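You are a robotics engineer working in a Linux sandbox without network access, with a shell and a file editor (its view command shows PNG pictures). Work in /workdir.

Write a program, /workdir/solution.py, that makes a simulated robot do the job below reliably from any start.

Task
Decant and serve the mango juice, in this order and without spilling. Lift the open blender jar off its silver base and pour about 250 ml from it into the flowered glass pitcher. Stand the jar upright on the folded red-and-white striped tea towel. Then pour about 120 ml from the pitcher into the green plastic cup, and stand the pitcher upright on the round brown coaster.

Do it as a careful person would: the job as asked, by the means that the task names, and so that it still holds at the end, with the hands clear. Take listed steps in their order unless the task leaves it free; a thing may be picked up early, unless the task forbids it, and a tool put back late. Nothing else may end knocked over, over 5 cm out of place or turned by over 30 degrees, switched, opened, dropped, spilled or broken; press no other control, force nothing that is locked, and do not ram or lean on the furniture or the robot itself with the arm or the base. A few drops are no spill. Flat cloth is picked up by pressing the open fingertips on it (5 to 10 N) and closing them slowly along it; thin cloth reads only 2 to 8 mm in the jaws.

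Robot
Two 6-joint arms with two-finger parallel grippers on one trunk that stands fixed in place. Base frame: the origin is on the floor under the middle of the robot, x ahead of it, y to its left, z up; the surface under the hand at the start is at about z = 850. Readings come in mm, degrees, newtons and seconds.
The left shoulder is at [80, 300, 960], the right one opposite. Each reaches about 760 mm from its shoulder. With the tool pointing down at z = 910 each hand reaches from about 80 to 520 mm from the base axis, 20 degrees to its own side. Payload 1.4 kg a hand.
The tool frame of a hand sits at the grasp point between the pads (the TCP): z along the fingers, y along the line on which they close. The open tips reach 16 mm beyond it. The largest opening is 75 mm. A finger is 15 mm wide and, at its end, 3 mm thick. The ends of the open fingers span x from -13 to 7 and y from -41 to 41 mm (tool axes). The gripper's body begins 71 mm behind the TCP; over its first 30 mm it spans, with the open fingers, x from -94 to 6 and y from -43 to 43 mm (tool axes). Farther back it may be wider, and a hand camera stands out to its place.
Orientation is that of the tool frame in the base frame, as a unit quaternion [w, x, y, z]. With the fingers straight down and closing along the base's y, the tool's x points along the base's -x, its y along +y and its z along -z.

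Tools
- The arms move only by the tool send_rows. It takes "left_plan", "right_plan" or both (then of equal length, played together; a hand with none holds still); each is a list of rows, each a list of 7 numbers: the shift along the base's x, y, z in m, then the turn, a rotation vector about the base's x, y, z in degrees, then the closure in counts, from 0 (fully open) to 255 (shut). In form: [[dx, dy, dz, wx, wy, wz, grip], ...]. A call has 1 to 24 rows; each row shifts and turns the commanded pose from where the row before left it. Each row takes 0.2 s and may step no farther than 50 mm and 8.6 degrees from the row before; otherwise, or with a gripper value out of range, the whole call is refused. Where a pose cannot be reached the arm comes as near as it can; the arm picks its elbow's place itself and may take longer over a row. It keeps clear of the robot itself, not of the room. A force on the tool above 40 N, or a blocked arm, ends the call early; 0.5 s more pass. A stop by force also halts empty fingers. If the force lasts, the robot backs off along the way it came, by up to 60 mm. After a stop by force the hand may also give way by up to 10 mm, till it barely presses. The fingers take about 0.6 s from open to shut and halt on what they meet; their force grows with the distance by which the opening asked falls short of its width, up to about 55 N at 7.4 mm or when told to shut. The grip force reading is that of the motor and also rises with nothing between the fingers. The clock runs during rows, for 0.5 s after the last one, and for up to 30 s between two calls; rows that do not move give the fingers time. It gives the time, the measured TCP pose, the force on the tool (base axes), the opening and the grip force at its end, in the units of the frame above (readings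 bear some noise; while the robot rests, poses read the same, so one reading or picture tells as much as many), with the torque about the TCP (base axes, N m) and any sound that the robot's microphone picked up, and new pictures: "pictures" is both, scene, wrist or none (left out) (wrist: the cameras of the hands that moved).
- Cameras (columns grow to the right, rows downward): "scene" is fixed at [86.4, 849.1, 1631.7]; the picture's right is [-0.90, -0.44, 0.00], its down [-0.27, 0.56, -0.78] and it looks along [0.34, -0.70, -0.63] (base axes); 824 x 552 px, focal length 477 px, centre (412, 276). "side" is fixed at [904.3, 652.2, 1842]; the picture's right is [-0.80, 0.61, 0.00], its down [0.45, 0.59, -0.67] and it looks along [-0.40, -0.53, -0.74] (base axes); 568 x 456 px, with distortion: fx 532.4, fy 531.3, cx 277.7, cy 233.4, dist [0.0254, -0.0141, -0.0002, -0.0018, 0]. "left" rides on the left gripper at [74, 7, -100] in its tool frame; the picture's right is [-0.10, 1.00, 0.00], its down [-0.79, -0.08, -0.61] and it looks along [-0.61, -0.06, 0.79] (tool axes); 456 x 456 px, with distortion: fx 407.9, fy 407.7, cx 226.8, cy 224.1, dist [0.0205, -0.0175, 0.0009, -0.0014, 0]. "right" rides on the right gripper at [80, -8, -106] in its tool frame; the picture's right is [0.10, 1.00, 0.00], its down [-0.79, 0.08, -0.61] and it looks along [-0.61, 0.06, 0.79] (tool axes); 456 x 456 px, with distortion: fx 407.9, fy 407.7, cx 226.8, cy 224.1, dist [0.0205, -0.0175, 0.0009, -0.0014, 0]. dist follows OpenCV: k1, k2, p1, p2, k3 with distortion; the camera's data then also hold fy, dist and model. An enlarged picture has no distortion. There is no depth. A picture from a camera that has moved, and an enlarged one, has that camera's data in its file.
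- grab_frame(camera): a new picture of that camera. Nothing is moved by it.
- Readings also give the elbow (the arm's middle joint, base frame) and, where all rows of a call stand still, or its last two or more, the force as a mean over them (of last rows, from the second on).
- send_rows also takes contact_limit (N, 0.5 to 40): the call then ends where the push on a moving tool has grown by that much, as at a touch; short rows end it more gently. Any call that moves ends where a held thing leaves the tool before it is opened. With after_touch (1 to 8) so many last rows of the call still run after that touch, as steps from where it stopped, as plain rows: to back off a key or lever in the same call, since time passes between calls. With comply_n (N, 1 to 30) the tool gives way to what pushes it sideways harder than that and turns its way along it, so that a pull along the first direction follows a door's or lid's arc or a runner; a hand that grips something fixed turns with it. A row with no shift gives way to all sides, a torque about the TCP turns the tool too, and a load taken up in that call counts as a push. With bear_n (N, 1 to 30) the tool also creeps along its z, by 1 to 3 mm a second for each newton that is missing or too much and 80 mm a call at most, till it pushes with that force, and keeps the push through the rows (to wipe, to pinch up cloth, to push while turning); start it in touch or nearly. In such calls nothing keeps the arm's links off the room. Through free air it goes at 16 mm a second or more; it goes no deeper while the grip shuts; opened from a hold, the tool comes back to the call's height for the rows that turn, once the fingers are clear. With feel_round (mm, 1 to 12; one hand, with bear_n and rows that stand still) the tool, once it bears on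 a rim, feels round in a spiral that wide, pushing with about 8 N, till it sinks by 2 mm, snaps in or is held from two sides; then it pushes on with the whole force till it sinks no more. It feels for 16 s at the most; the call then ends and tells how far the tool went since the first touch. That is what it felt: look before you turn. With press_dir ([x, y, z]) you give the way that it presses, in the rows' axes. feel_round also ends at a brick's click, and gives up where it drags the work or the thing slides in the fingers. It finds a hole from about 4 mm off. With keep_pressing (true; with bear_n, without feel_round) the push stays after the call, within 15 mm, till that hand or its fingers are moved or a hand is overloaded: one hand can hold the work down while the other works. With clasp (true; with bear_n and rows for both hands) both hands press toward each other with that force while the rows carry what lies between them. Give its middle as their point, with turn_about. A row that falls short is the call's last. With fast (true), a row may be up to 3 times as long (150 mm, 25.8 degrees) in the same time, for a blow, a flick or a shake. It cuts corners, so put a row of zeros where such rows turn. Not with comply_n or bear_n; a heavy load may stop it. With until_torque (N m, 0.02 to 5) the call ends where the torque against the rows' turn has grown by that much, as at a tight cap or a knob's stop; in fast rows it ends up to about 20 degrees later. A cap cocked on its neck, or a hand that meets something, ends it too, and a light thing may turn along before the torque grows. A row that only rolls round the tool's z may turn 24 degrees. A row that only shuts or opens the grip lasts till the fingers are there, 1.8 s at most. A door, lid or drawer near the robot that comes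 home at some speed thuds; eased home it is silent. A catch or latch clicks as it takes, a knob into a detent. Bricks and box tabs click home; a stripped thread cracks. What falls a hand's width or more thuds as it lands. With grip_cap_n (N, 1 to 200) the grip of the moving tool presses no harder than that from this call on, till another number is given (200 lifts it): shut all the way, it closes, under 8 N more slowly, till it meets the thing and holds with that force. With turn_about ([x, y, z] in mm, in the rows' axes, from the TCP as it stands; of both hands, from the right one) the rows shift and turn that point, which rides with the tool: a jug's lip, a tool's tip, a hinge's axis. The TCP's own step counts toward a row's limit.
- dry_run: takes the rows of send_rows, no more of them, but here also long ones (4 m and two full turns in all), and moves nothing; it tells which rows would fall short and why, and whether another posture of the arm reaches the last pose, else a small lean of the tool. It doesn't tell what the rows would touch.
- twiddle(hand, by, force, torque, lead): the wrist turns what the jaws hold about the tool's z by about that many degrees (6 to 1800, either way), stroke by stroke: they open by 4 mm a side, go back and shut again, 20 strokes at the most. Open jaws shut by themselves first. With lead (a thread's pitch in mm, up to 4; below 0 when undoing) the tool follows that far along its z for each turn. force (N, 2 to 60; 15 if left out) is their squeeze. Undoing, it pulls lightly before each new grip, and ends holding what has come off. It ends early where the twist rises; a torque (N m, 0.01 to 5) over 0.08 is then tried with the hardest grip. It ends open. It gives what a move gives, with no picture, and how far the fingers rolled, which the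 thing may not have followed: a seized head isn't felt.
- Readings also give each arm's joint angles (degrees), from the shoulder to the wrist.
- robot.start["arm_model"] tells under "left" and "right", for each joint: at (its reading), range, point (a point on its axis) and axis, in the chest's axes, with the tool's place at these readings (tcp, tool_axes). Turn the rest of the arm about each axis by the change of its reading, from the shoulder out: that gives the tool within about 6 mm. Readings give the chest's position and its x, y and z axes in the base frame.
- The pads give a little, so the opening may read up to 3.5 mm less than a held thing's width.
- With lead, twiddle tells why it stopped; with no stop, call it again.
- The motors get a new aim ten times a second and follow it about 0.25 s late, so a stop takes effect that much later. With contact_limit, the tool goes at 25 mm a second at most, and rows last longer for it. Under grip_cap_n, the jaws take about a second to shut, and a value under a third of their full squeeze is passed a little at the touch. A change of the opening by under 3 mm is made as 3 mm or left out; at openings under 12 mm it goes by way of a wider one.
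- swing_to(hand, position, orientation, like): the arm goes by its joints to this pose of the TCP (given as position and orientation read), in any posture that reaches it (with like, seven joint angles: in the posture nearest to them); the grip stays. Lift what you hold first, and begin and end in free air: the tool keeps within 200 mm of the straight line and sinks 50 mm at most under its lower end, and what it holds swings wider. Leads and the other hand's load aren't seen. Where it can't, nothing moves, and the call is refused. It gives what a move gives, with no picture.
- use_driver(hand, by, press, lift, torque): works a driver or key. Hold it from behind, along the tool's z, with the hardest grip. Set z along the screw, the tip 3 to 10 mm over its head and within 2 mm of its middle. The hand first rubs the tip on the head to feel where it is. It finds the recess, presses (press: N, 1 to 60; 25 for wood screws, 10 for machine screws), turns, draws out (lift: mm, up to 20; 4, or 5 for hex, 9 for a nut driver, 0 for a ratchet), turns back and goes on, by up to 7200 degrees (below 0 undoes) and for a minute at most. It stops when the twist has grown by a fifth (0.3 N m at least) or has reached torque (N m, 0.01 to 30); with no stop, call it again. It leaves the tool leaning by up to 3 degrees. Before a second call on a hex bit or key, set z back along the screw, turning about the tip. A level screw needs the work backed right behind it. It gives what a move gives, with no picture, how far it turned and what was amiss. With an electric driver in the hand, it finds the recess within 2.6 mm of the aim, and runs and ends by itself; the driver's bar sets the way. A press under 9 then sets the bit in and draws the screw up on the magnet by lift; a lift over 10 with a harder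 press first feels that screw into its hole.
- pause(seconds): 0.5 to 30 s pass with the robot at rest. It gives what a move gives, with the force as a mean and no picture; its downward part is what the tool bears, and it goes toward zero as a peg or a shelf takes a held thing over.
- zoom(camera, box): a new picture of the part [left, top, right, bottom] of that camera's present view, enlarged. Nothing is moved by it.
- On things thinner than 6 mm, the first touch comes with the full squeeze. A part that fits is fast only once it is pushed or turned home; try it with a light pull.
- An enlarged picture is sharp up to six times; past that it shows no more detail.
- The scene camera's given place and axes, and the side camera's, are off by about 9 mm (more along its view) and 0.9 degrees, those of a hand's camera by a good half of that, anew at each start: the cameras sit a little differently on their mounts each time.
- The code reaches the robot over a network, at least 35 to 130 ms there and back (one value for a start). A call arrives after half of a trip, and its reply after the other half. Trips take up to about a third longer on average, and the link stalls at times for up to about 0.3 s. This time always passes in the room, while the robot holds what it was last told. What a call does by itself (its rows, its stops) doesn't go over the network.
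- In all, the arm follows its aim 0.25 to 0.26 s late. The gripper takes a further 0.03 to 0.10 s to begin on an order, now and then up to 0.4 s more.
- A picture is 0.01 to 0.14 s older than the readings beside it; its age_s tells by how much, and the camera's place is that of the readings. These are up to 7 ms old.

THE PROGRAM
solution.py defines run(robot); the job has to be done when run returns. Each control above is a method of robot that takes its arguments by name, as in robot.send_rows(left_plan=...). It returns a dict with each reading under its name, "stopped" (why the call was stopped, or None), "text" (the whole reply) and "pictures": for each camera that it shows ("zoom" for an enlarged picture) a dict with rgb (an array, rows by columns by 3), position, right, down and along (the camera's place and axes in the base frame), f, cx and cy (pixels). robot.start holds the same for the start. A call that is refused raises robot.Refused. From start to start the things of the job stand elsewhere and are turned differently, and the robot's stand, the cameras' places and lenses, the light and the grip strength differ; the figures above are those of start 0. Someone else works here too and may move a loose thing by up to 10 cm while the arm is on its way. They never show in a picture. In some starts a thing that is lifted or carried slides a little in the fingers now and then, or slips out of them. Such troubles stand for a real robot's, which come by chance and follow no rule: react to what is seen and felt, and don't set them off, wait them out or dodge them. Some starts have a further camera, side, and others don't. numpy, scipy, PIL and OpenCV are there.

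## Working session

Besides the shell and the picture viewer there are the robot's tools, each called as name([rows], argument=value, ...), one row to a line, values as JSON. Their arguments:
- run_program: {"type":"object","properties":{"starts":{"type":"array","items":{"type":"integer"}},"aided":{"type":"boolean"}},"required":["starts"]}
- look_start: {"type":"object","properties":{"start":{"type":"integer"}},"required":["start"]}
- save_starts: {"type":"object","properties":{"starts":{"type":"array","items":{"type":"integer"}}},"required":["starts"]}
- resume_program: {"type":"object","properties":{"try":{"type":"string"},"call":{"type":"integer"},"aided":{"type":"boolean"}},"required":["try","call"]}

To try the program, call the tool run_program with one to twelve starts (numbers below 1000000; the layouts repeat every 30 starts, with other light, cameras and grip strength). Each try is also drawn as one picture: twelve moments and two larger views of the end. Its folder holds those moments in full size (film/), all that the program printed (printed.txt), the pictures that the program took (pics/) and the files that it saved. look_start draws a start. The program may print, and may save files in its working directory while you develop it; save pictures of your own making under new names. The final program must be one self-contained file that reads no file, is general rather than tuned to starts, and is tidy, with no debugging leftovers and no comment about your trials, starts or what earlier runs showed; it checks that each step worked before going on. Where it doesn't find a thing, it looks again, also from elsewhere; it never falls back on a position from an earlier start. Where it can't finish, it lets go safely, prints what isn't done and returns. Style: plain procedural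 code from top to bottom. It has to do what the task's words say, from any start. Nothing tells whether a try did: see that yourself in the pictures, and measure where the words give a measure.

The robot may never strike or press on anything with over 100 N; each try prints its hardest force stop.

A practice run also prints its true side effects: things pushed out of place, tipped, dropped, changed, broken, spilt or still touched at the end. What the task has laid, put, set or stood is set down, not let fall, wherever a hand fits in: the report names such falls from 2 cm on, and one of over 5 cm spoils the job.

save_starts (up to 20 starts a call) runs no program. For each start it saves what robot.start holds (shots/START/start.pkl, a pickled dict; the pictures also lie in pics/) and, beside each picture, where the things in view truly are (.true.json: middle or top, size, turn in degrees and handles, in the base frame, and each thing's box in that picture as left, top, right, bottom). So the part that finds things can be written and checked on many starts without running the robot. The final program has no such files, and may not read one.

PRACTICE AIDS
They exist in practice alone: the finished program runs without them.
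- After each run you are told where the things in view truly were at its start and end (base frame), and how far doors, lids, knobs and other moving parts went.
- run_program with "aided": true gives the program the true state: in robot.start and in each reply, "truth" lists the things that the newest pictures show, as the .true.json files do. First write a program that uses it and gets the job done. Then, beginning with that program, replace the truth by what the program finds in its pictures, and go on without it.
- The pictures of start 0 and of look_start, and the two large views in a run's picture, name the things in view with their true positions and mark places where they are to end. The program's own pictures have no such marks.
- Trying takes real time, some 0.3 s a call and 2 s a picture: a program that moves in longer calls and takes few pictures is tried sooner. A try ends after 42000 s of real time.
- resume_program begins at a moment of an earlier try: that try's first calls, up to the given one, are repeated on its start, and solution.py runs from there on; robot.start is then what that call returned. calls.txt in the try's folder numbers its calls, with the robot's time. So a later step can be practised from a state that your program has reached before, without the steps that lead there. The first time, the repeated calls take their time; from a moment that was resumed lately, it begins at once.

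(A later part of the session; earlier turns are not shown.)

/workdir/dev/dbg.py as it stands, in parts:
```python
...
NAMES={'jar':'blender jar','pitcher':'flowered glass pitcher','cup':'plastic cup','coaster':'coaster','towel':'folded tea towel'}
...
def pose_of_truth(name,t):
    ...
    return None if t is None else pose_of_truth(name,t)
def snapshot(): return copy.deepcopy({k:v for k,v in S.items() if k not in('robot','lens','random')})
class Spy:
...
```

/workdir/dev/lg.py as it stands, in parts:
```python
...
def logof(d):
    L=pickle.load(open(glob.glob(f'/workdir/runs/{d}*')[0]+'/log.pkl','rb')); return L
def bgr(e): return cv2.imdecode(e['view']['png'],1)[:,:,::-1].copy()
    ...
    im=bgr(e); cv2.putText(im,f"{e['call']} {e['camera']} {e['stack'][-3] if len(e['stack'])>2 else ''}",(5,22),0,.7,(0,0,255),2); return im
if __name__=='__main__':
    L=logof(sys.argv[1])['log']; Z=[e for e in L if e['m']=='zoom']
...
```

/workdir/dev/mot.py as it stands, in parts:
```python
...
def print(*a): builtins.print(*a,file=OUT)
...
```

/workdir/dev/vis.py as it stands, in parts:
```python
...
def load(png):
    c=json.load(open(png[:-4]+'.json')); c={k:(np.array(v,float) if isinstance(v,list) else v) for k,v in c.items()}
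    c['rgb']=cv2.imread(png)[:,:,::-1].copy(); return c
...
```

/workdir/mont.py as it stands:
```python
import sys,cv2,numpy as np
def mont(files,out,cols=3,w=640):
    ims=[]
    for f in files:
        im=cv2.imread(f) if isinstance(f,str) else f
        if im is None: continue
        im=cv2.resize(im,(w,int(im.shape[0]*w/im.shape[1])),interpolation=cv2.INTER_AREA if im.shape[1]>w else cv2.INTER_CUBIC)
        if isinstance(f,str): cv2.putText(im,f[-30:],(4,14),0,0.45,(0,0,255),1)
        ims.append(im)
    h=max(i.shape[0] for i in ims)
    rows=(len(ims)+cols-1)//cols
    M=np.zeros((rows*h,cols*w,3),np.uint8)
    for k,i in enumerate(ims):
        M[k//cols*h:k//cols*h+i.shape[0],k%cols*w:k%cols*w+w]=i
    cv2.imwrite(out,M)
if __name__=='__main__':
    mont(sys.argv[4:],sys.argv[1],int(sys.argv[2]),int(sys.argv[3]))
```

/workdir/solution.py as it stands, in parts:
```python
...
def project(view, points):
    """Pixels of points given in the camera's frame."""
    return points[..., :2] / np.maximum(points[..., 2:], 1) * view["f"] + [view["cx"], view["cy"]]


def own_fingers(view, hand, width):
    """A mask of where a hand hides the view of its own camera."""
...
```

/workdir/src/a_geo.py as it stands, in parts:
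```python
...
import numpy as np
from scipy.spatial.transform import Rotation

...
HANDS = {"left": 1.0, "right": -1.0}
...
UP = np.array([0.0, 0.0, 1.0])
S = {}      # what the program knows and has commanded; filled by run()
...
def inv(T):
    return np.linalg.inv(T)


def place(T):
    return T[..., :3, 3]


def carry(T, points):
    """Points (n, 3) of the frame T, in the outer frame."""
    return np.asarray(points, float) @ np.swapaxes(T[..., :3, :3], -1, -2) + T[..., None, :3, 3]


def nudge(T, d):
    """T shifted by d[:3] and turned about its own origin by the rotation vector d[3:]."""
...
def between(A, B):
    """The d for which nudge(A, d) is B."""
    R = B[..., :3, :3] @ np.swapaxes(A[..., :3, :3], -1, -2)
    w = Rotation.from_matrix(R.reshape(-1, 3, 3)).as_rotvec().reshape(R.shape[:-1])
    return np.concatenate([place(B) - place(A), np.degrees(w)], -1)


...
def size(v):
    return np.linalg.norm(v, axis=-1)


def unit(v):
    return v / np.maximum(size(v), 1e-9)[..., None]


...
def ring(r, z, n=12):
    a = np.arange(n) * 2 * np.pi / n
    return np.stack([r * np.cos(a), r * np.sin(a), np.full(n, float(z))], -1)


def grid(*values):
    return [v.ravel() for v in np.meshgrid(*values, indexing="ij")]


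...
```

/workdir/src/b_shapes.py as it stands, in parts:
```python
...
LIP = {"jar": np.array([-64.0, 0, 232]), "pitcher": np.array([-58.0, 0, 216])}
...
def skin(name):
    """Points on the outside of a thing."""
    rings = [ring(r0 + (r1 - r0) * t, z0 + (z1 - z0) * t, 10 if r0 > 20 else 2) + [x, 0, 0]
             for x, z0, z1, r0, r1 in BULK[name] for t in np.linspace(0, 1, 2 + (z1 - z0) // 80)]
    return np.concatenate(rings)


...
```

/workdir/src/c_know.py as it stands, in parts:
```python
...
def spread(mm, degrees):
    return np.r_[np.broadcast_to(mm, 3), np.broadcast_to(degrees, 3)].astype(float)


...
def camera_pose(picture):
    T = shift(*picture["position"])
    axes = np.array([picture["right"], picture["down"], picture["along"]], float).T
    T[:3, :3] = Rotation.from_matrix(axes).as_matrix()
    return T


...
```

View /workdir/v/m.jpg

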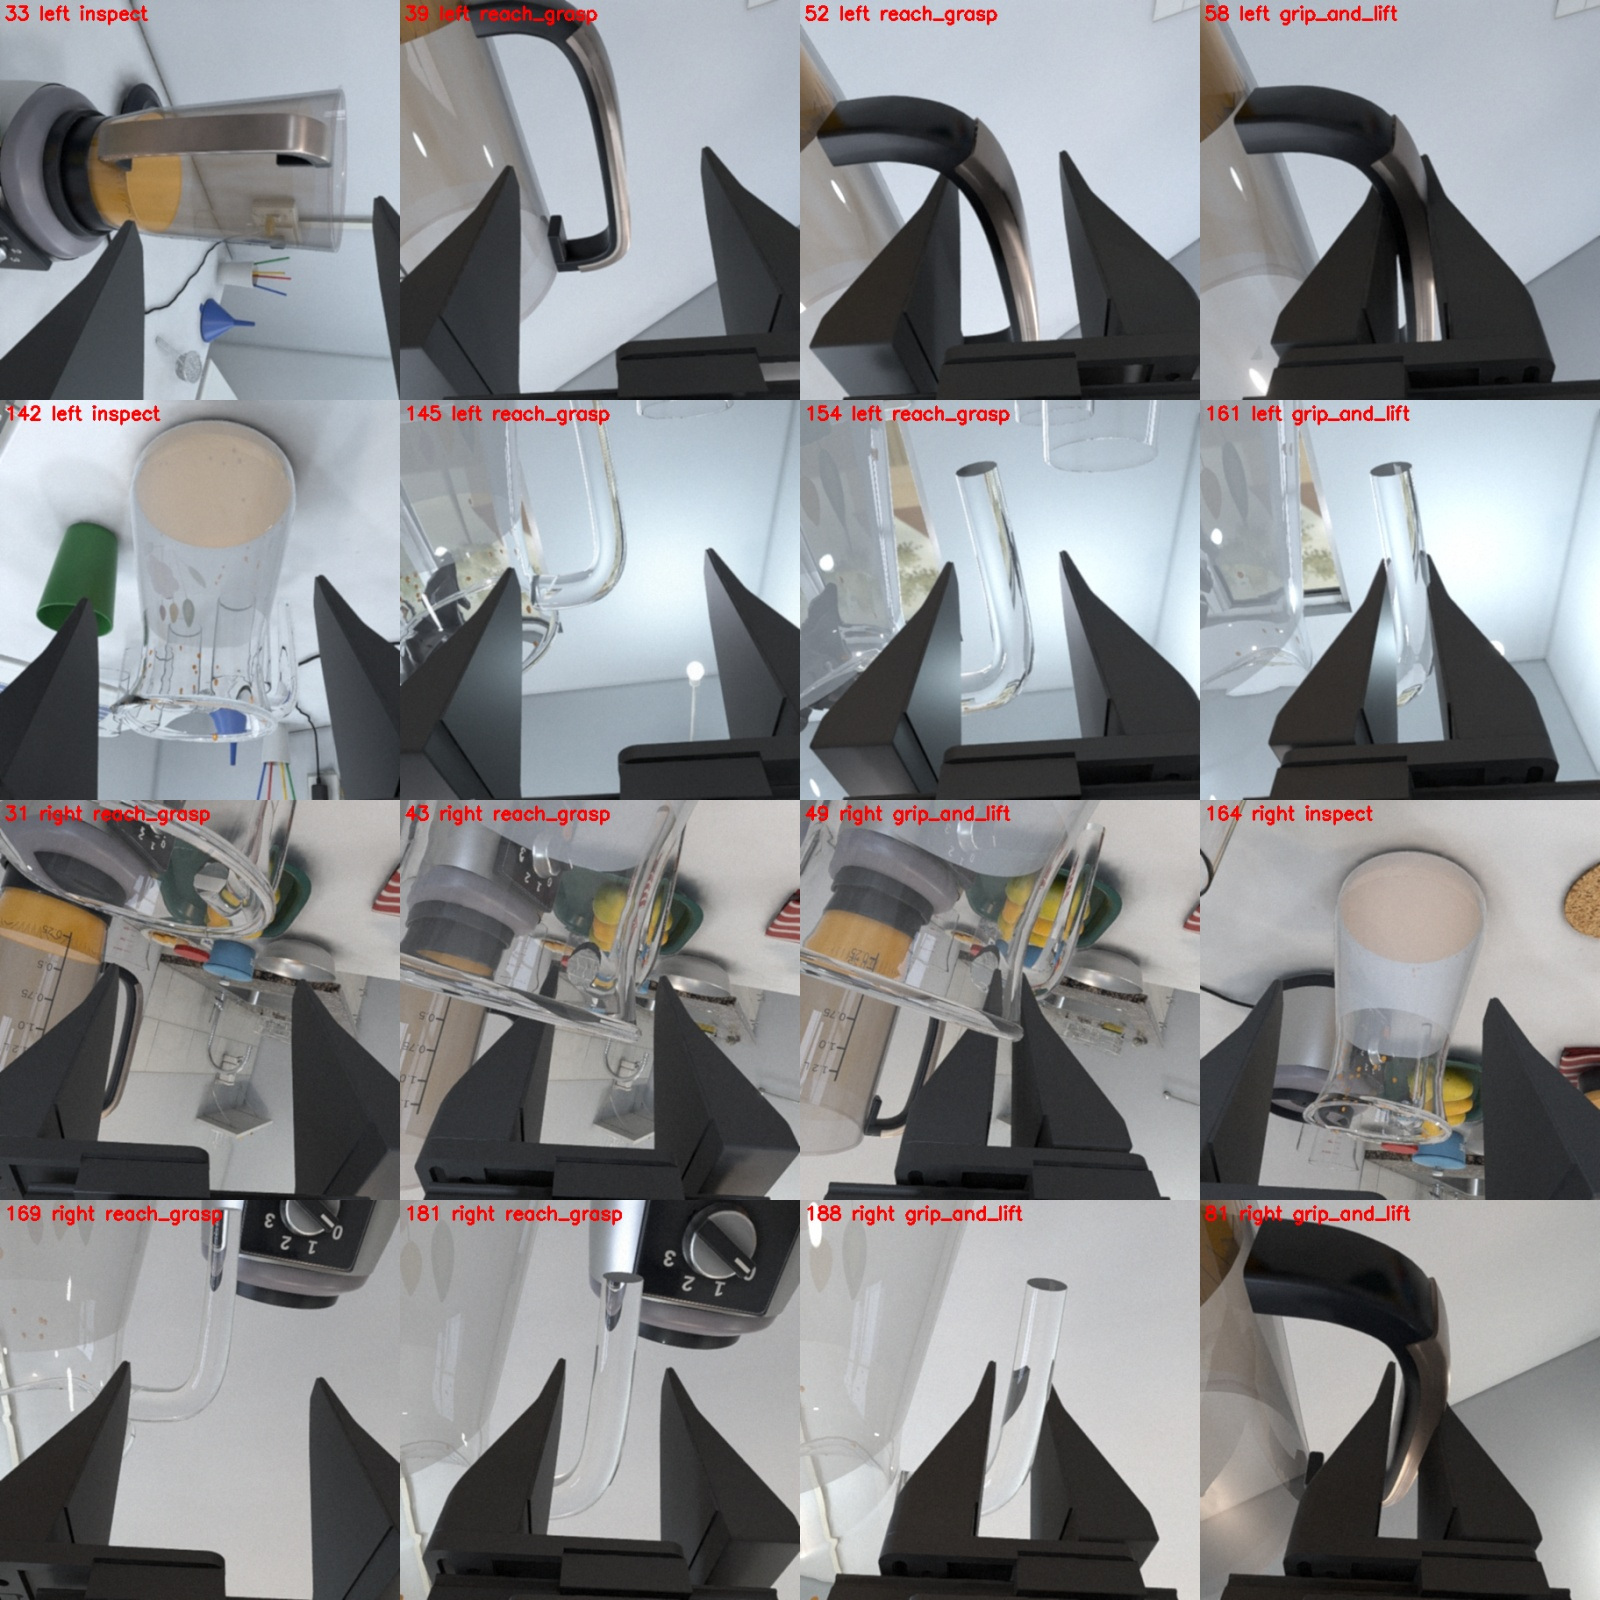

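```bash
cd /workdir && cat > dev/ds.py <<'E'
"dataset of logged pictures"
import sys,os,pickle,glob,json; sys.path.insert(0,'/workdir/dev'); sys.path.insert(0,'/workdir')
import numpy as np,cv2
from mont import mont
np.set_printoptions(suppress=True,precision=1,linewidth=200)
def load_src(g,parts='[a-g]'):
    for f in sorted(glob.glob(f'/workdir/src/{parts}_*.py')): exec(compile(open(f).read(),f,'exec'),g)
    s=open('/workdir/dev/dbg.py').read(); exec(s[:s.index('def snapshot')],g)
def run_dirs(*pats): return [d for p in pats for d in sorted(glob.glob(f'/workdir/runs/{p}')) if os.path.exists(d+'/log.pkl')]
def zooms(d):
    L=pickle.load(open(d+'/log.pkl','rb')); out=[]; last={}
    for e in L['log']:
        if e['m']=='zoom':
            e['run']=d.split('/')[-1]; e['lens']=L['lens']; e['id']=f"{e['run'].replace('_start','.')}.{e['call']}"
            e['truth']={t['name']:t for t in e['reply'].get('truth') or []}; last.update(e['truth']); e['last']=dict(last); out.append(e)
    return out
def view_of(e):
    v=dict(e['view'],camera=e['camera']); v['rgb']=cv2.imdecode(v.pop('png'),1); v['size']=np.array(v['rgb'].shape[1::-1]); return v
def get(*ids):
    C={}
    for i in ids:
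        a,b,c=i.split('.'); d=f'/workdir/runs/{a}_start{b}'
        if d not in C: C[d]={e['call']:e for e in zooms(d)}
        yield C[d][int(c)]
E
cat > dev/t_edge.py <<'E'
from ds import *
import time
def edgels(rgb,blur=1.3):
    image=cv2.GaussianBlur(np.log(rgb.astype(np.float32)+40),(0,0),blur)
    gx,gy=cv2.Sobel(image,-1,1,0),cv2.Sobel(image,-1,0,1)
    xx,yy,xy=[a.sum(-1) for a in(gx*gx,gy*gy,gx*gy)]
    angle=0.5*np.arctan2(2*xy,xx-yy); st=np.sqrt(np.hypot(xx-yy,2*xy))
    y,x=np.mgrid[:len(st),:st.shape[1]].astype(np.float32); c,s=np.cos(angle),np.sin(angle)
    a,b=[cv2.remap(st,x+k*c,y+k*s,cv2.INTER_LINEAR) for k in(1,-1)]
    noise=np.percentile(st[::3,::3],25)
    keep=(st>a)&(st>=b)&(st>3.2*noise)
    n,lab,stats,_=cv2.connectedComponentsWithStats(keep.astype(np.uint8))
    keep&=stats[lab,4]>=9
    return keep,noise
ims=[]
for e in get('012.5.142','012.8.169','012.8.31','012.5.8','012.8.12','012.8.16'):
    v=view_of(e); t=time.time(); k,n=edgels(v['rgb']); print(n,time.time()-t,k.mean())
    im=v['rgb'][:,:,::-1].copy(); im[k]=(0,0,255); ims.append(im)
mont(ims,'v/m.jpg',3,560)
E
python dev/t_edge.py
```

```text
0.02564184 0.03155946731567383 0.06638100184672206
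0.023349797 0.033287763595581055 0.07533087103724223
0.04612 0.020873546600341797 0.08681998307171437
0.023330634 0.05255293846130371 0.06779627479949346
0.03026318 0.025110960006713867 0.06632232689736654
0.032960042 0.01871776580810547 0.06113419513696522
```

View /workdir/v/m.jpg

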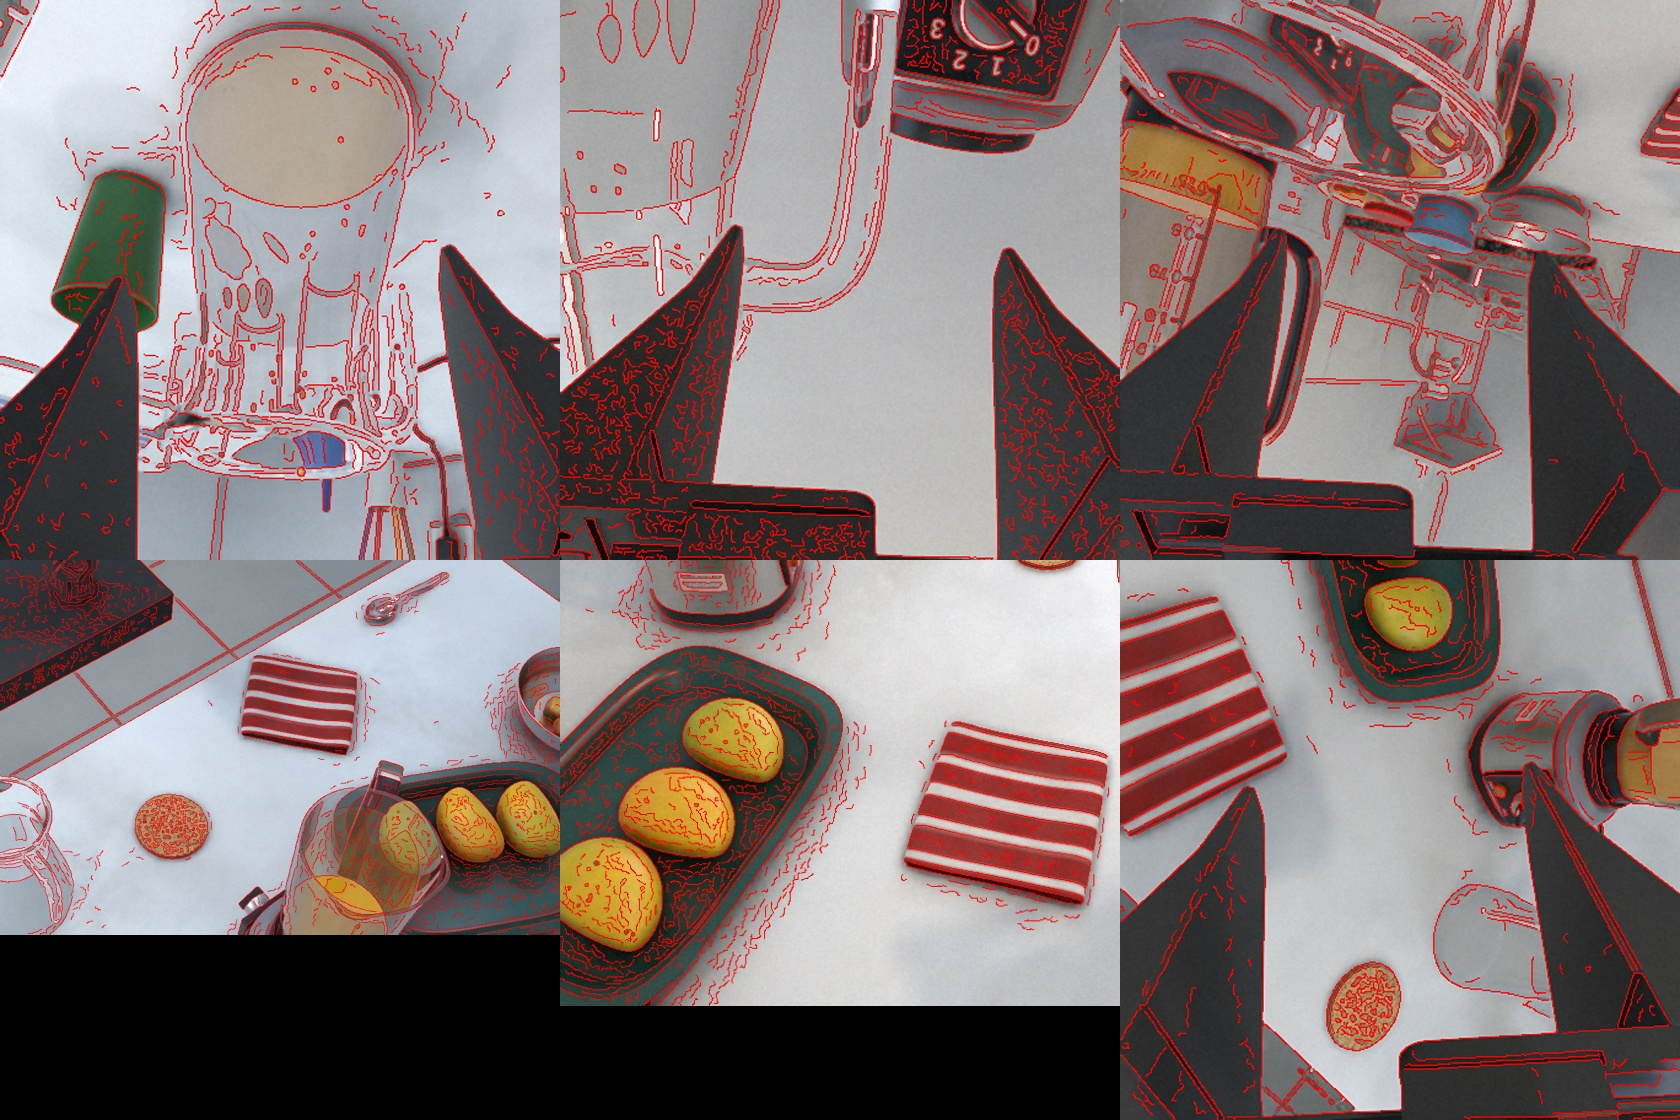

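```bash
cd /workdir && cat > src/g_see.py <<'E'


# ---------------------------------------------------------------- the outlines of the things

# The outer profile (radius, z) of each round thing.
PROFILE = {
    "jar": [(53, 22), (55, 60), (62, 228)],
    "pitcher": [(62, 2), (67, 10), (68, 22), (66, 40), (47, 135), (41, 170), (41, 190), (46, 212)],
    "cup": [(28, 0), (37, 98)],
    "glass": [(33, 3), (34, 123)],
}
# Circles (radius, z, least cosine of the angle between the outward direction and the eye's).
CIRCLES = {
    "jar": [(62, 232, -1), (53, 20, 0.1)],
    "pitcher": [(47, 215, -1), (64, 2, 0.1), (46, 142, 0.1)],
    "cup": [(37, 100, -1), (28, 0, 0.1)],
    "glass": [(34, 125, -1), (33, 0, -1)],
    "coaster": [(50, 6, -1)],
}
# Handles: the middle line (x, z), and the section's half thickness, half width and corner radius.
HANDLE = {
    "jar": ([(58, 62), (80, 62), (95, 70), (103, 88), (108, 150), (108, 205), (103, 218), (90, 223), (66, 223)], 6, 12.5, 3),
    "pitcher": ([(90, 105), (93, 140), (94, 175), (90, 190), (78, 198), (48, 200)], 6.5, 6.5, 6.5),
}
TOWEL = np.array([(79, 82, 12), (-79, 82, 12), (-79, -82, 12), (79, -82, 12), (79, 82, 12)])
STEP = 4.0          # between the points of an outline


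def along(corners):
    """Evenly spaced points on a broken line, and its direction at each."""
    corners = np.asarray(corners, float)
    way = np.r_[0, np.cumsum(size(np.diff(corners, axis=0)))]
    at = np.linspace(0, way[-1], int(way[-1] / STEP) + 2)
    points = np.stack([np.interp(at, way, c) for c in corners.T], -1)
    return (points[1:] + points[:-1]) / 2, unit(np.diff(points, axis=0))


def outline(name, eye):
    """The edges of a thing as seen from eyes (..., 3) in its frame: points, directions, visible."""
    eye, parts = eye[..., None, :], []
    far, bearing = size(eye[..., :2]), np.arctan2(eye[..., 1], eye[..., 0])
    if name in PROFILE:
        (r, z), (dr, dz) = (a.T for a in along(PROFILE[name]))
        cosine = (r + (eye[..., 2] - z) * dr / dz) / far
        for side in (1, -1):
            a = bearing + side * np.arccos(np.clip(cosine, -1, 1))
            out = np.stack([np.cos(a), np.sin(a), 0 * a], -1)
            parts.append((out * r[:, None] + z[:, None] * UP, out * dr[:, None] + dz[:, None] * UP, abs(cosine) < 0.9))
    for r, z, least in CIRCLES.get(name, []):
        points = ring(r, z, int(2 * np.pi * r / STEP))
        if name in LIP and z > 200:
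            spout = np.clip((-points[:, 0] / r - 0.8) / 0.2, 0, 1) ** 2
            points[:, 0] += spout * (LIP[name][0] + r)
        facing = (unit(points[:, :2]) * unit(eye[..., :2] - points[:, :2])).sum(-1)
        parts.append((points, unit(np.roll(points, -1, 0) - np.roll(points, 1, 0)), facing >= least))
    if name in HANDLE:
        line, thick, wide, corner = HANDLE[name]
        points, ahead = along(np.insert(line, 1, 0, 1))
        across, y = ahead[:, ::-1] * [1, 0, -1], np.array([0, 1.0, 0])
        aside = unit(np.cross(ahead, points - eye))
        reach = (corner * aside + (thick - corner) * np.tanh(8 * (aside * across).sum(-1))[..., None] * across
                 + (wide - corner) * np.tanh(8 * aside[..., 1:2]) * y)
        ray = unit(eye - points)
        flat = unit(ray[..., :2])
        behind = (abs(points[:, 0] * flat[..., 1]) < 45) & (flat[..., 0] < 0) & (name == "pitcher")
        seen = (abs((ray * ahead).sum(-1)) < 0.93) & ~behind
        parts += [(points + side * reach, ahead, seen) for side in (1, -1)]
    if name == "towel":
        parts.append((*along(TOWEL), True))
    return joined(parts, eye.shape[:-2])


def joined(parts, lead):
    return [np.concatenate([np.broadcast_to(part[k], lead + part[0].shape[-2:][:2 - k // 2]) for part in parts], len(lead))
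            for k in range(3)]


def drawn(view, name, T):
    """The outline for poses T in the camera's frame: points, pixels, angles of the normals, visible."""
    points, ahead, seen = outline(name, place(inv(T)))
    pixels, onward = (project(view, carry(T, points + k * ahead)) for k in (0, 0.5))
    points = carry(T, points)
    step = onward - pixels
    seen = seen & (points[..., 2] > 30) & (pixels > 2).all(-1) & (pixels < view["size"] - 2).all(-1)
    seen &= size(step) * points[..., 2] > 0.15 * view["f"]
    return points, pixels, np.arctan2(step[..., 0], -step[..., 1]), seen


# ---------------------------------------------------------------- edges and colours in a picture

BINS = 12           # directions of edges
SHIFT = 12          # cells by which each trial outline is slid about


def edge_keys(pixels, angles, weight):
    return np.concatenate([pixels, weight * np.stack([np.cos(2 * angles), np.sin(2 * angles)], -1)], -1)


def find_edges(rgb, covered):
    """Pixels and normal angles of the picture's edges, down to the faint ones of glass."""
    image = rgb.astype(np.float32)
    image = cv2.GaussianBlur(image, (0, 0), 1.3)
    gx, gy = cv2.Sobel(image, -1, 1, 0), cv2.Sobel(image, -1, 0, 1)
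    xx, yy, xy = (gx * gx).sum(-1), (gy * gy).sum(-1), (gx * gy).sum(-1)
    angle, strength = 0.5 * np.arctan2(2 * xy, xx - yy), np.sqrt(np.hypot(xx - yy, 2 * xy))
    y, x = np.indices(angle.shape, np.float32)
    c, s = np.cos(angle), np.sin(angle)
    ahead, back, wide_ahead, wide_back = (cv2.remap(strength, x + k * c, y + k * s, cv2.INTER_LINEAR) for k in (1, -1, 3, -3))
    grain = max(np.percentile(strength[::3, ::3], 25), 1.5)
    keep = (strength > ahead) & (strength >= back) & (strength - 0.7 * np.minimum(wide_ahead, wide_back) > 2.6 * grain)
    _, label, stats, _ = cv2.connectedComponentsWithStats((keep & ~covered).astype(np.uint8))
    keep = (label > 0) & (stats[label, cv2.CC_STAT_AREA] >= 9)
    peak = (ahead - back)[keep] / (2 * (2 * strength - ahead - back)[keep])
    return np.stack([x[keep] + peak * c[keep], y[keep] + peak * s[keep]], -1) + 0.5, angle[keep]


def evidence(view, cell):
    """Maps, with cells of so many pixels, of how much an edge of each direction stands out."""
    pixels, angles = view["edges"]
    w, h = (view["size"] / cell).astype(int) + 1
    hits = np.zeros((h, w, BINS), np.float32)
    x, y = (pixels / cell).astype(int).T
    for side in (-0.6, 0, 0.6):
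        hits[y, x, np.round(angles * BINS / np.pi + side).astype(int) % BINS] = 1
    near, around = cv2.GaussianBlur(hits, (0, 0), 1.0), cv2.blur(hits, (21, 21))
    maps = np.log(0.35 + 0.65 * near / (around + 0.015))
    maps[cv2.resize(view["covered"].astype(np.uint8), (w, h), interpolation=cv2.INTER_NEAREST) > 0] = 0
    return np.ascontiguousarray(np.moveaxis(maps, -1, 0))


def cells_of(pixels, angles, cell):
    x, y = (pixels / cell).astype(int).T
    return np.round(angles * BINS / np.pi).astype(int) % BINS, y, x


# ---------------------------------------------------------------- fitting an outline to a picture

TRUST = 0.2         # neighbouring points of an outline tell much the same


def slopes(view, T, points, angles):
    """How many pixels each point moves along its normal as the pose T is nudged."""
    normal = np.stack([np.cos(angles), np.sin(angles)], -1)
    g = np.c_[normal, -(normal * points[:, :2]).sum(-1) / points[:, 2]] * view["f"] / points[:, 2:]
    return np.c_[g, np.radians(np.cross(points - place(T), g))]


def search(view, name, T, cov, scale, count):
    """The likeliest few poses: outlines drawn at random from the prior, each slid over the edges."""
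    points, pixels, angles, seen = drawn(view, name, T)
    middle = points[seen].mean(0) if seen.sum() > 10 else points.mean(0)
    cell = max(2.0 * scale, 1.5)
    root = np.linalg.cholesky(cov)
    B = slopes(view, T, np.stack([middle, middle]), np.array([0, np.pi / 2])) @ root / cell
    B_back = np.linalg.pinv(B)
    draws = S["random"].normal(size=(count, 6)) * 1.1
    draws[0] = 0
    drift = draws @ B.T
    draws -= (drift * np.minimum(1, 0.7 * SHIFT / np.maximum(size(drift), 1e-6))[:, None]) @ B_back.T
    _, pixels, angles, seen = drawn(view, name, nudge(T, draws @ root.T))
    maps = np.pad(evidence(view, cell), ((0, 0), (SHIFT, SHIFT), (SHIFT, SHIFT)))
    windows = np.lib.stride_tricks.sliding_window_view(maps, (2 * SHIFT + 1,) * 2, (1, 2))
    slides = np.stack(grid(*[np.arange(-SHIFT, SHIFT + 1)] * 2)[::-1], -1) @ B_back.T
    found = []
    for k in range(count):
        use = np.flatnonzero(seen[k])[k % 2::2]
        score = 2 * TRUST * windows[cells_of(pixels[k, use], angles[k, use], cell)].sum(0).ravel()
        score -= 0.5 * ((draws[k] + slides) ** 2).sum(-1)
        found.append((score.max(), *root @ (draws[k] + slides[np.argmax(score)])))
    found = np.array(sorted(found, reverse=True))[:, 1:]
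    marks = carry(nudge(T, found), skin(name)[::3])
    best = [0]
    while len(best) < 5:
        apart = np.min([size(project(view, marks) - project(view, marks[k])).mean(-1) for k in best], 0) > 2.5 * cell
        if not apart.any():
            break
        best.append(np.argmax(apart))
    return found[best]


def refine(view, name, T, cov, scale, d, tree):
    """Pull the outline of the pose nudge(T, d) onto the edges; gives d and its equations."""
    for reach in (4, 4, 3, 3, 2, 2, 1.5, 1.2, 1, 1):
        reach *= max(scale, 0.9)
        points, pixels, angles, seen = drawn(view, name, nudge(T, d))
        x, y = np.where(seen[:, None], pixels, 0).astype(int).T
        seen &= ~view["covered"][y, x]
        points, pixels, angles = points[seen], pixels[seen], angles[seen]
        distance, nearest = tree.query(edge_keys(pixels, angles, 5 * max(scale, 0.9)))
        off = ((view["edges"][0][nearest] - pixels) * np.stack([np.cos(angles), np.sin(angles)], -1)).sum(-1)
        weight = np.exp(-0.25 * (distance / (reach + scale)) ** 2 - 0.15 * (off / reach) ** 2) * np.sqrt(TRUST) / max(reach / 2, scale, 0.9)
        J = slopes(view, nudge(T, d), points, angles) * weight[:, None]
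        rhs = off * weight + J @ d
        d = np.linalg.solve(J.T @ J + inv(cov), J.T @ rhs)
    return d, J, rhs, pixels, angles


def match(view, name, T, cov, count):
    """The best fit round the pose T in the camera's frame: its score, d and equations J d = rhs."""
    points, _, _, seen = drawn(view, name, T)
    scale = view["f"] / np.median(points[seen, 2] if seen.any() else np.maximum(points[:, 2], 200))
    tree = cKDTree(edge_keys(*view["edges"], 5 * max(scale, 0.9)))
    cell = max(scale, 1.0)
    maps, fits = evidence(view, cell), []
    for d in search(view, name, T, cov, scale, count):
        d, J, rhs, pixels, angles = refine(view, name, T, cov, scale, d, tree)
        support = maps[cells_of(pixels, angles, cell)]
        fits.append(dict(score=TRUST * support.sum() - 0.5 * d @ inv(cov) @ d, d=d, J=J, rhs=rhs,
                         share=(support > 0).sum() / max(len(support), 20), points=len(support)))
    return sorted(fits, key=lambda fit: -fit["score"])
E
sed -i 's/^from scipy.spatial.transform import Rotation/from scipy.spatial import cKDTree\nfrom scipy.spatial.transform import Rotation/' src/a_geo.py
cat > dev/fit.py <<'E'
from ds import *
load_src(globals())
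import time
S['random']=np.random.default_rng(0)
def tpose(e,name):
    held=name in e['S']['parent']
    t=e['truth'].get(NAMES[name]) or (None if held else e['last'].get(NAMES[name]))
    return None if t is None else pose_of_truth(name,t)
def prep(e):
    v=view_of(e); S.update(e['S']); S['lens']=e['lens']; c=e['camera']
    v['covered']=cv2.dilate(own_fingers(v,c,S[c]['width']),np.ones((5,5)))>0 if c in HANDS else np.zeros(v['rgb'].shape[:2],bool)
    v['edges']=find_edges(v['rgb'],v['covered']); return v
def cam_cov(e,T):
    s=spread(6,2.5) if e['camera'] in HANDS else spread(7,.7)
    H=between(T,inv(nudge(np.eye(4),np.eye(6)*.01))@T).T/.01
    return H@np.diag(s**2)@H.T+np.diag(spread(1.5,.7)**2)
def overlay(v,name,Ts,k=1,txt='',edges=False):
    im=v['rgb'][:,:,::-1].copy()
    if k!=1: im=cv2.resize(im,None,fx=k,fy=k,interpolation=cv2.INTER_CUBIC)
    if edges:
        p=(v['edges'][0]*k).astype(int); im[np.clip(p[:,1],0,len(im)-1),np.clip(p[:,0],0,im.shape[1]-1)]=(0,160,0)
    for T,col in zip(Ts,((0,0,255),(255,0,0),(255,0,255))):
        _,px,_,s=drawn(v,name,T)
        for p in px[s]: cv2.circle(im,tuple(((p*k-.5)*16).astype(int)),16 if col==(0,0,255) else 8,col,-1,cv2.LINE_AA,4)
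    cv2.putText(im,txt,(4,18),0,.6,(255,0,255),2); return im
def crop(v,im,name,T,k=1,m=25):
    _,px,_,s=drawn(v,name,T); px=px[s]*k
    if len(px)<3: return im
    c=(px.min(0)+px.max(0))/2; h=int(min((px.max(0)-px.min(0)).max()/2+m,min(im.shape[:2])/2)); c=np.clip(c,h,np.array(im.shape[1::-1])-h).astype(int)
    return im[c[1]-h:c[1]+h,c[0]-h:c[0]+h].copy()
if __name__=='__main__':
    name=sys.argv[1]; ims=[]
    for e in get(*sys.argv[4:]):
        v=prep(e); T=inv(camera_pose(v))@tpose(e,name); t=time.time(); F=match(v,name,T,cam_cov(e,T),80); f=F[0]
        print(e['id'],[round(x['score']) for x in F],round(f['share'],2),f['points'],f['d'],round(time.time()-t,2))
        ims.append(crop(v,overlay(v,name,[nudge(T,f['d'])],2),name,nudge(T,f['d']),2))
    mont(ims,'/workdir/v/m.jpg',int(sys.argv[2]),int(sys.argv[3]))
E
python dev/fit.py pitcher 3 600 012.5.142 012.8.169 012.8.164 011.0.89 011.0.128 011.0.26
```

```text
012.5.142 [17, 16, 3, -3, -7] 0.69 303 [ 6.4  1.1  3.   0.2 -0.7  0.6] 0.09
012.8.169 [8, 8, 8, 7, 7] 0.78 120 [ 4.   3.1  0.5  3.4 -1.4  0.7] 0.07
012.8.164 [20, 19, 16, 8, -5] 0.78 242 [ 1.   0.5  0.3 -0.1  0.1  0. ] 0.09
011.0.89 [14, 11, 10, 9, -9] 0.64 314 [-16.9   3.1  -2.4   0.1  -2.4   1.2] 0.12
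011.0.128 [12, 12, 11, 7, -5] 0.67 314 [-17.2   3.4  -1.8  -0.2  -2.4   1.3] 0.09
011.0.26 [15, 15, 15, 10, -7] 0.74 284 [-5.3  0.5 17.  -1.2 -0.7 -1.6] 0.08
```

View /workdir/v/m.jpg

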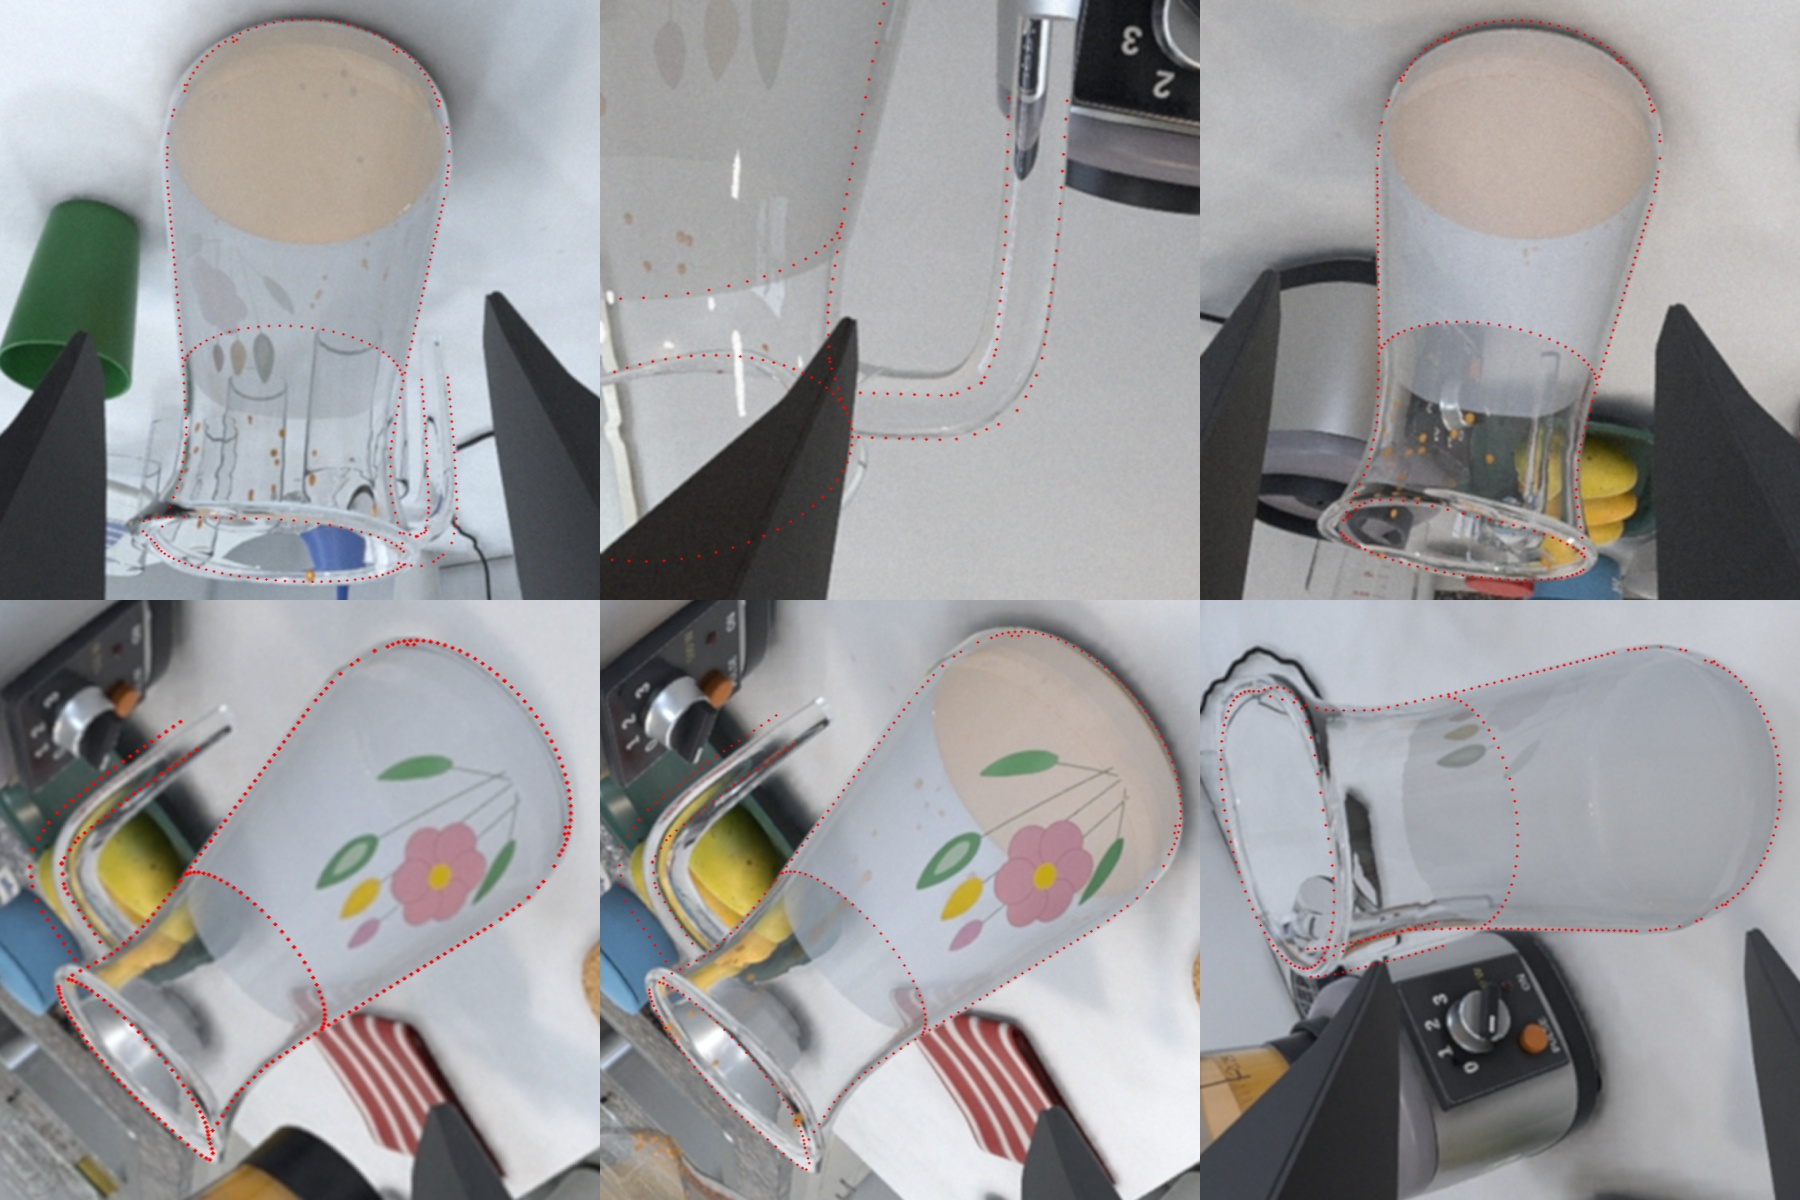

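```bash
cd /workdir && cat > dev/fitall.py <<'E'
from fit import *
from multiprocessing import Pool
def job(a):
    d,names=a; out=[]
    for e in zooms(d):
        v=None
        for name in names:
            if name not in e['S']['found'] and 'survey' not in e['stack']: continue
            W=tpose(e,name)
            if W is None: continue
            T=inv(camera_pose(e['view']))@W
            sz=np.array(e['lens'][e['camera']]['size']); _,px,_,seen=drawn(dict(e['view'],size=sz),name,T)
            if seen.sum()<45 or e['view']['f']/T[2,3]<0.55: continue
            v=v or prep(e); F=match(v,name,T,cam_cov(e,T),50); f=F[0]
            out.append(dict(id=e['id'],name=name,camera=e['camera'],stack=e['stack'],held=name in e['S']['parent'],T0=T,T=nudge(T,f['d']),W=W,scale=v['f']/T[2,3],
                 **{k:f[k] for k in('score','share','points','d')},info=f['J'].T@f['J'],cov=cam_cov(e,T),f=v['f'],cx=v['cx'],cy=v['cy'],size=v['size'],
                 edges=[a.astype(np.float32) for a in v['edges']] if f['score']>6 else None))
    return out
if __name__=='__main__':
    names=sys.argv[1].split(',')
    with Pool(2) as p: R=sum(p.map(job,[(d,names) for d in run_dirs(*sys.argv[2:])]),[])
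    for n in names:
        r=[x for x in R if x['name']==n]; pickle.dump(r,open(f'/workdir/v/fits_{n}.pkl','wb'))
        for c in(True,False):
            s=[x['score'] for x in r if (x['camera'] in HANDS)==c]; print(n,c,len(s),np.percentile(s,[10,25,50,75,90]))
E
cat > dev/side.py <<'E'
from fit import *
def rectify(v,T,s=3.2,xr=(-75,125),zr=(-8,242)):
    x=np.arange(*xr,1/s); z=np.arange(zr[1],zr[0],-1/s); P=np.stack(np.broadcast_arrays(x[None],0,z[:,None]),-1)
    uv=(project(v,carry(T,P.reshape(-1,3))).reshape(len(z),len(x),2)-.5).astype(np.float32)
    return cv2.remap(np.ascontiguousarray(v['rgb'][:,:,::-1]),uv[...,0],uv[...,1],cv2.INTER_CUBIC)
def gridded(im,s=3.2,xr=(-75,125),zr=(-8,242)):
    for a in range(-70,125,10):
        for b in range(0,242,10):
            x,y=int((a-xr[0])*s),int((zr[1]-b)*s); cv2.circle(im,(x,y),2 if a%50==0 and b%50==0 else 1,(0,0,255),-1)
            if a%20==0 and b==0: cv2.putText(im,str(a),(x-10,im.shape[0]-5),0,.45,(0,0,255))
            if b%20==0 and a==-70: cv2.putText(im,str(b),(0,y-3),0,.45,(0,0,255))
    return im
if __name__=='__main__':
    name=sys.argv[1]; R=[r for r in pickle.load(open(f'/workdir/v/fits_{name}.pkl','rb')) if r['score']>10 and r['points']>250]
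    R.sort(key=lambda r:-abs(unit(place(inv(r['T']))-[0,0,150])[1])); seen=set(); ims=[]
    for r in R:
        k=r['id'].rsplit('.',1)[0]
        if k in seen: continue
        seen.add(k); e=next(get(r['id'])); print(r['id'],place(inv(r['T'])),r['score']); ims.append(gridded(rectify(view_of(e),r['T'])))
        if len(ims)==3: break
    cv2.imwrite('/workdir/v/m.jpg',np.hstack(ims))
E
export OMP_NUM_THREADS=1; time python dev/fitall.py pitcher,jar '011*' '012*' && python dev/side.py pitcher
```

```text
pitcher True 643 [ 0.9  3.8  6.8 11.3 15.7]
pitcher False 508 [-10.9   3.    9.5  14.8  18.9]
jar True 494 [-0.3  3.   6.6 10.9 16.1]
jar False 422 [-0.2  5.3  9.5 15.8 22.2]
011.0.128 [ 136.7 -456.4  306.1] 10.748847102034855
012.13.191 [-57.6 337.9 311.3] 15.483871482625522
012.8.27 [-35.  309.5 318.4] 17.677827389271396
real	2m10.537s
user	3m43.088s
sys	0m6.220s
```

View /workdir/v/m.jpg

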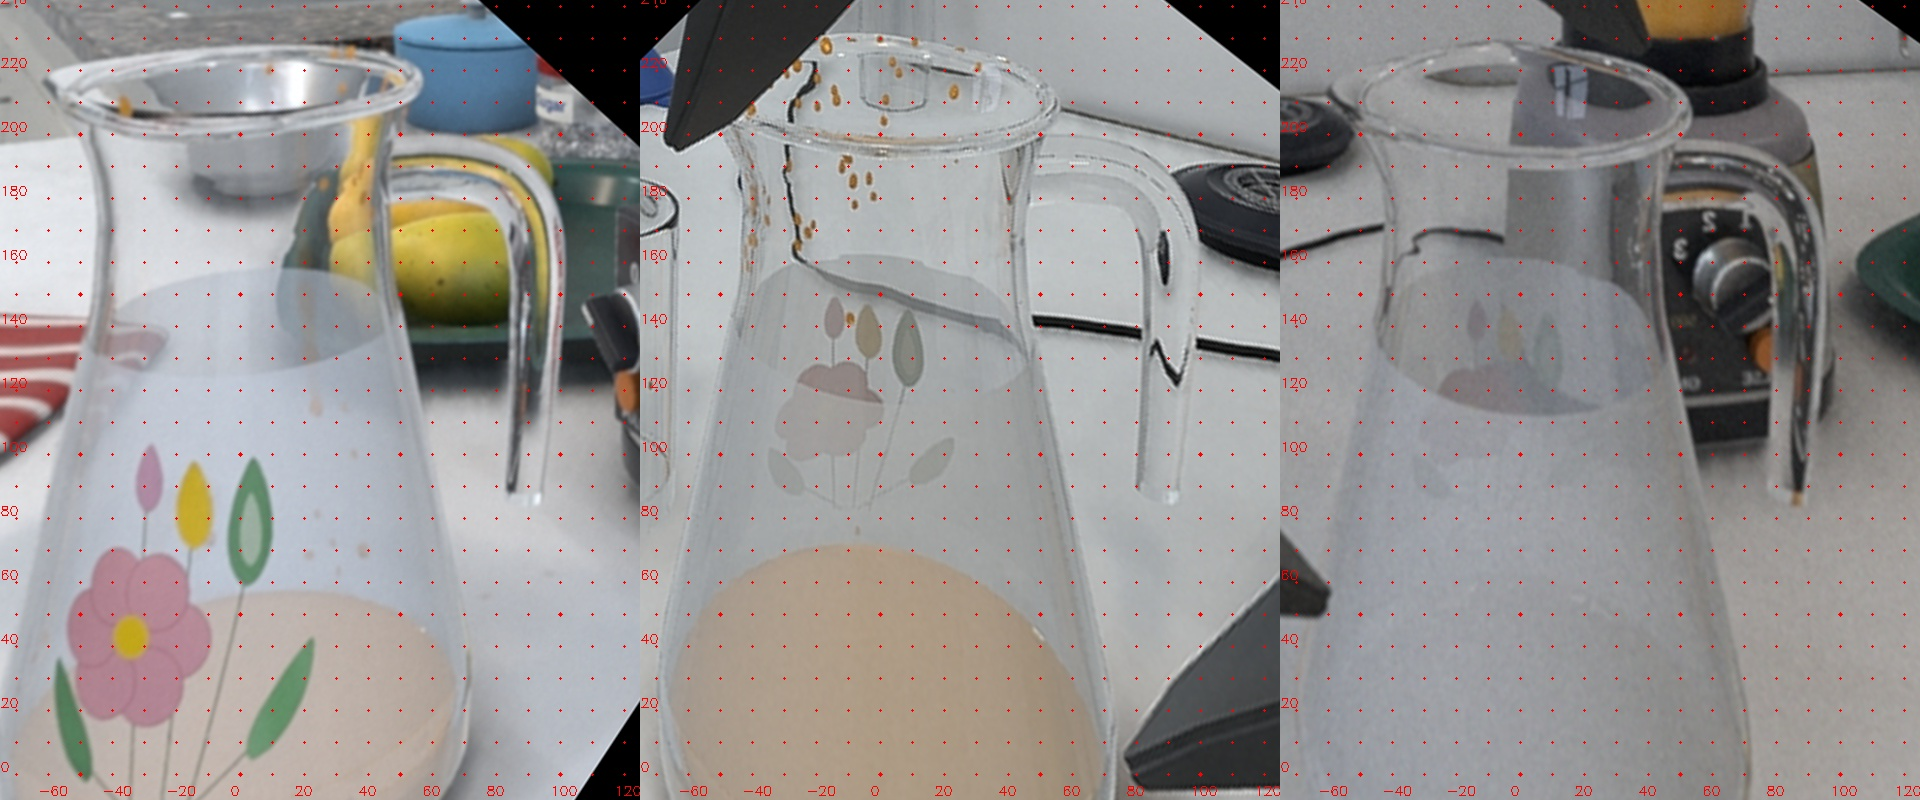

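```bash
cd /workdir && python dev/side.py jar
```

```text
012.2.69 [-62.5 447.3 312.5] 12.884394807303567
012.23.60 [173.3 383.7 233.4] 15.748500975542477
012.1.64 [165.7 363.1 263.4] 15.177177277820693
```

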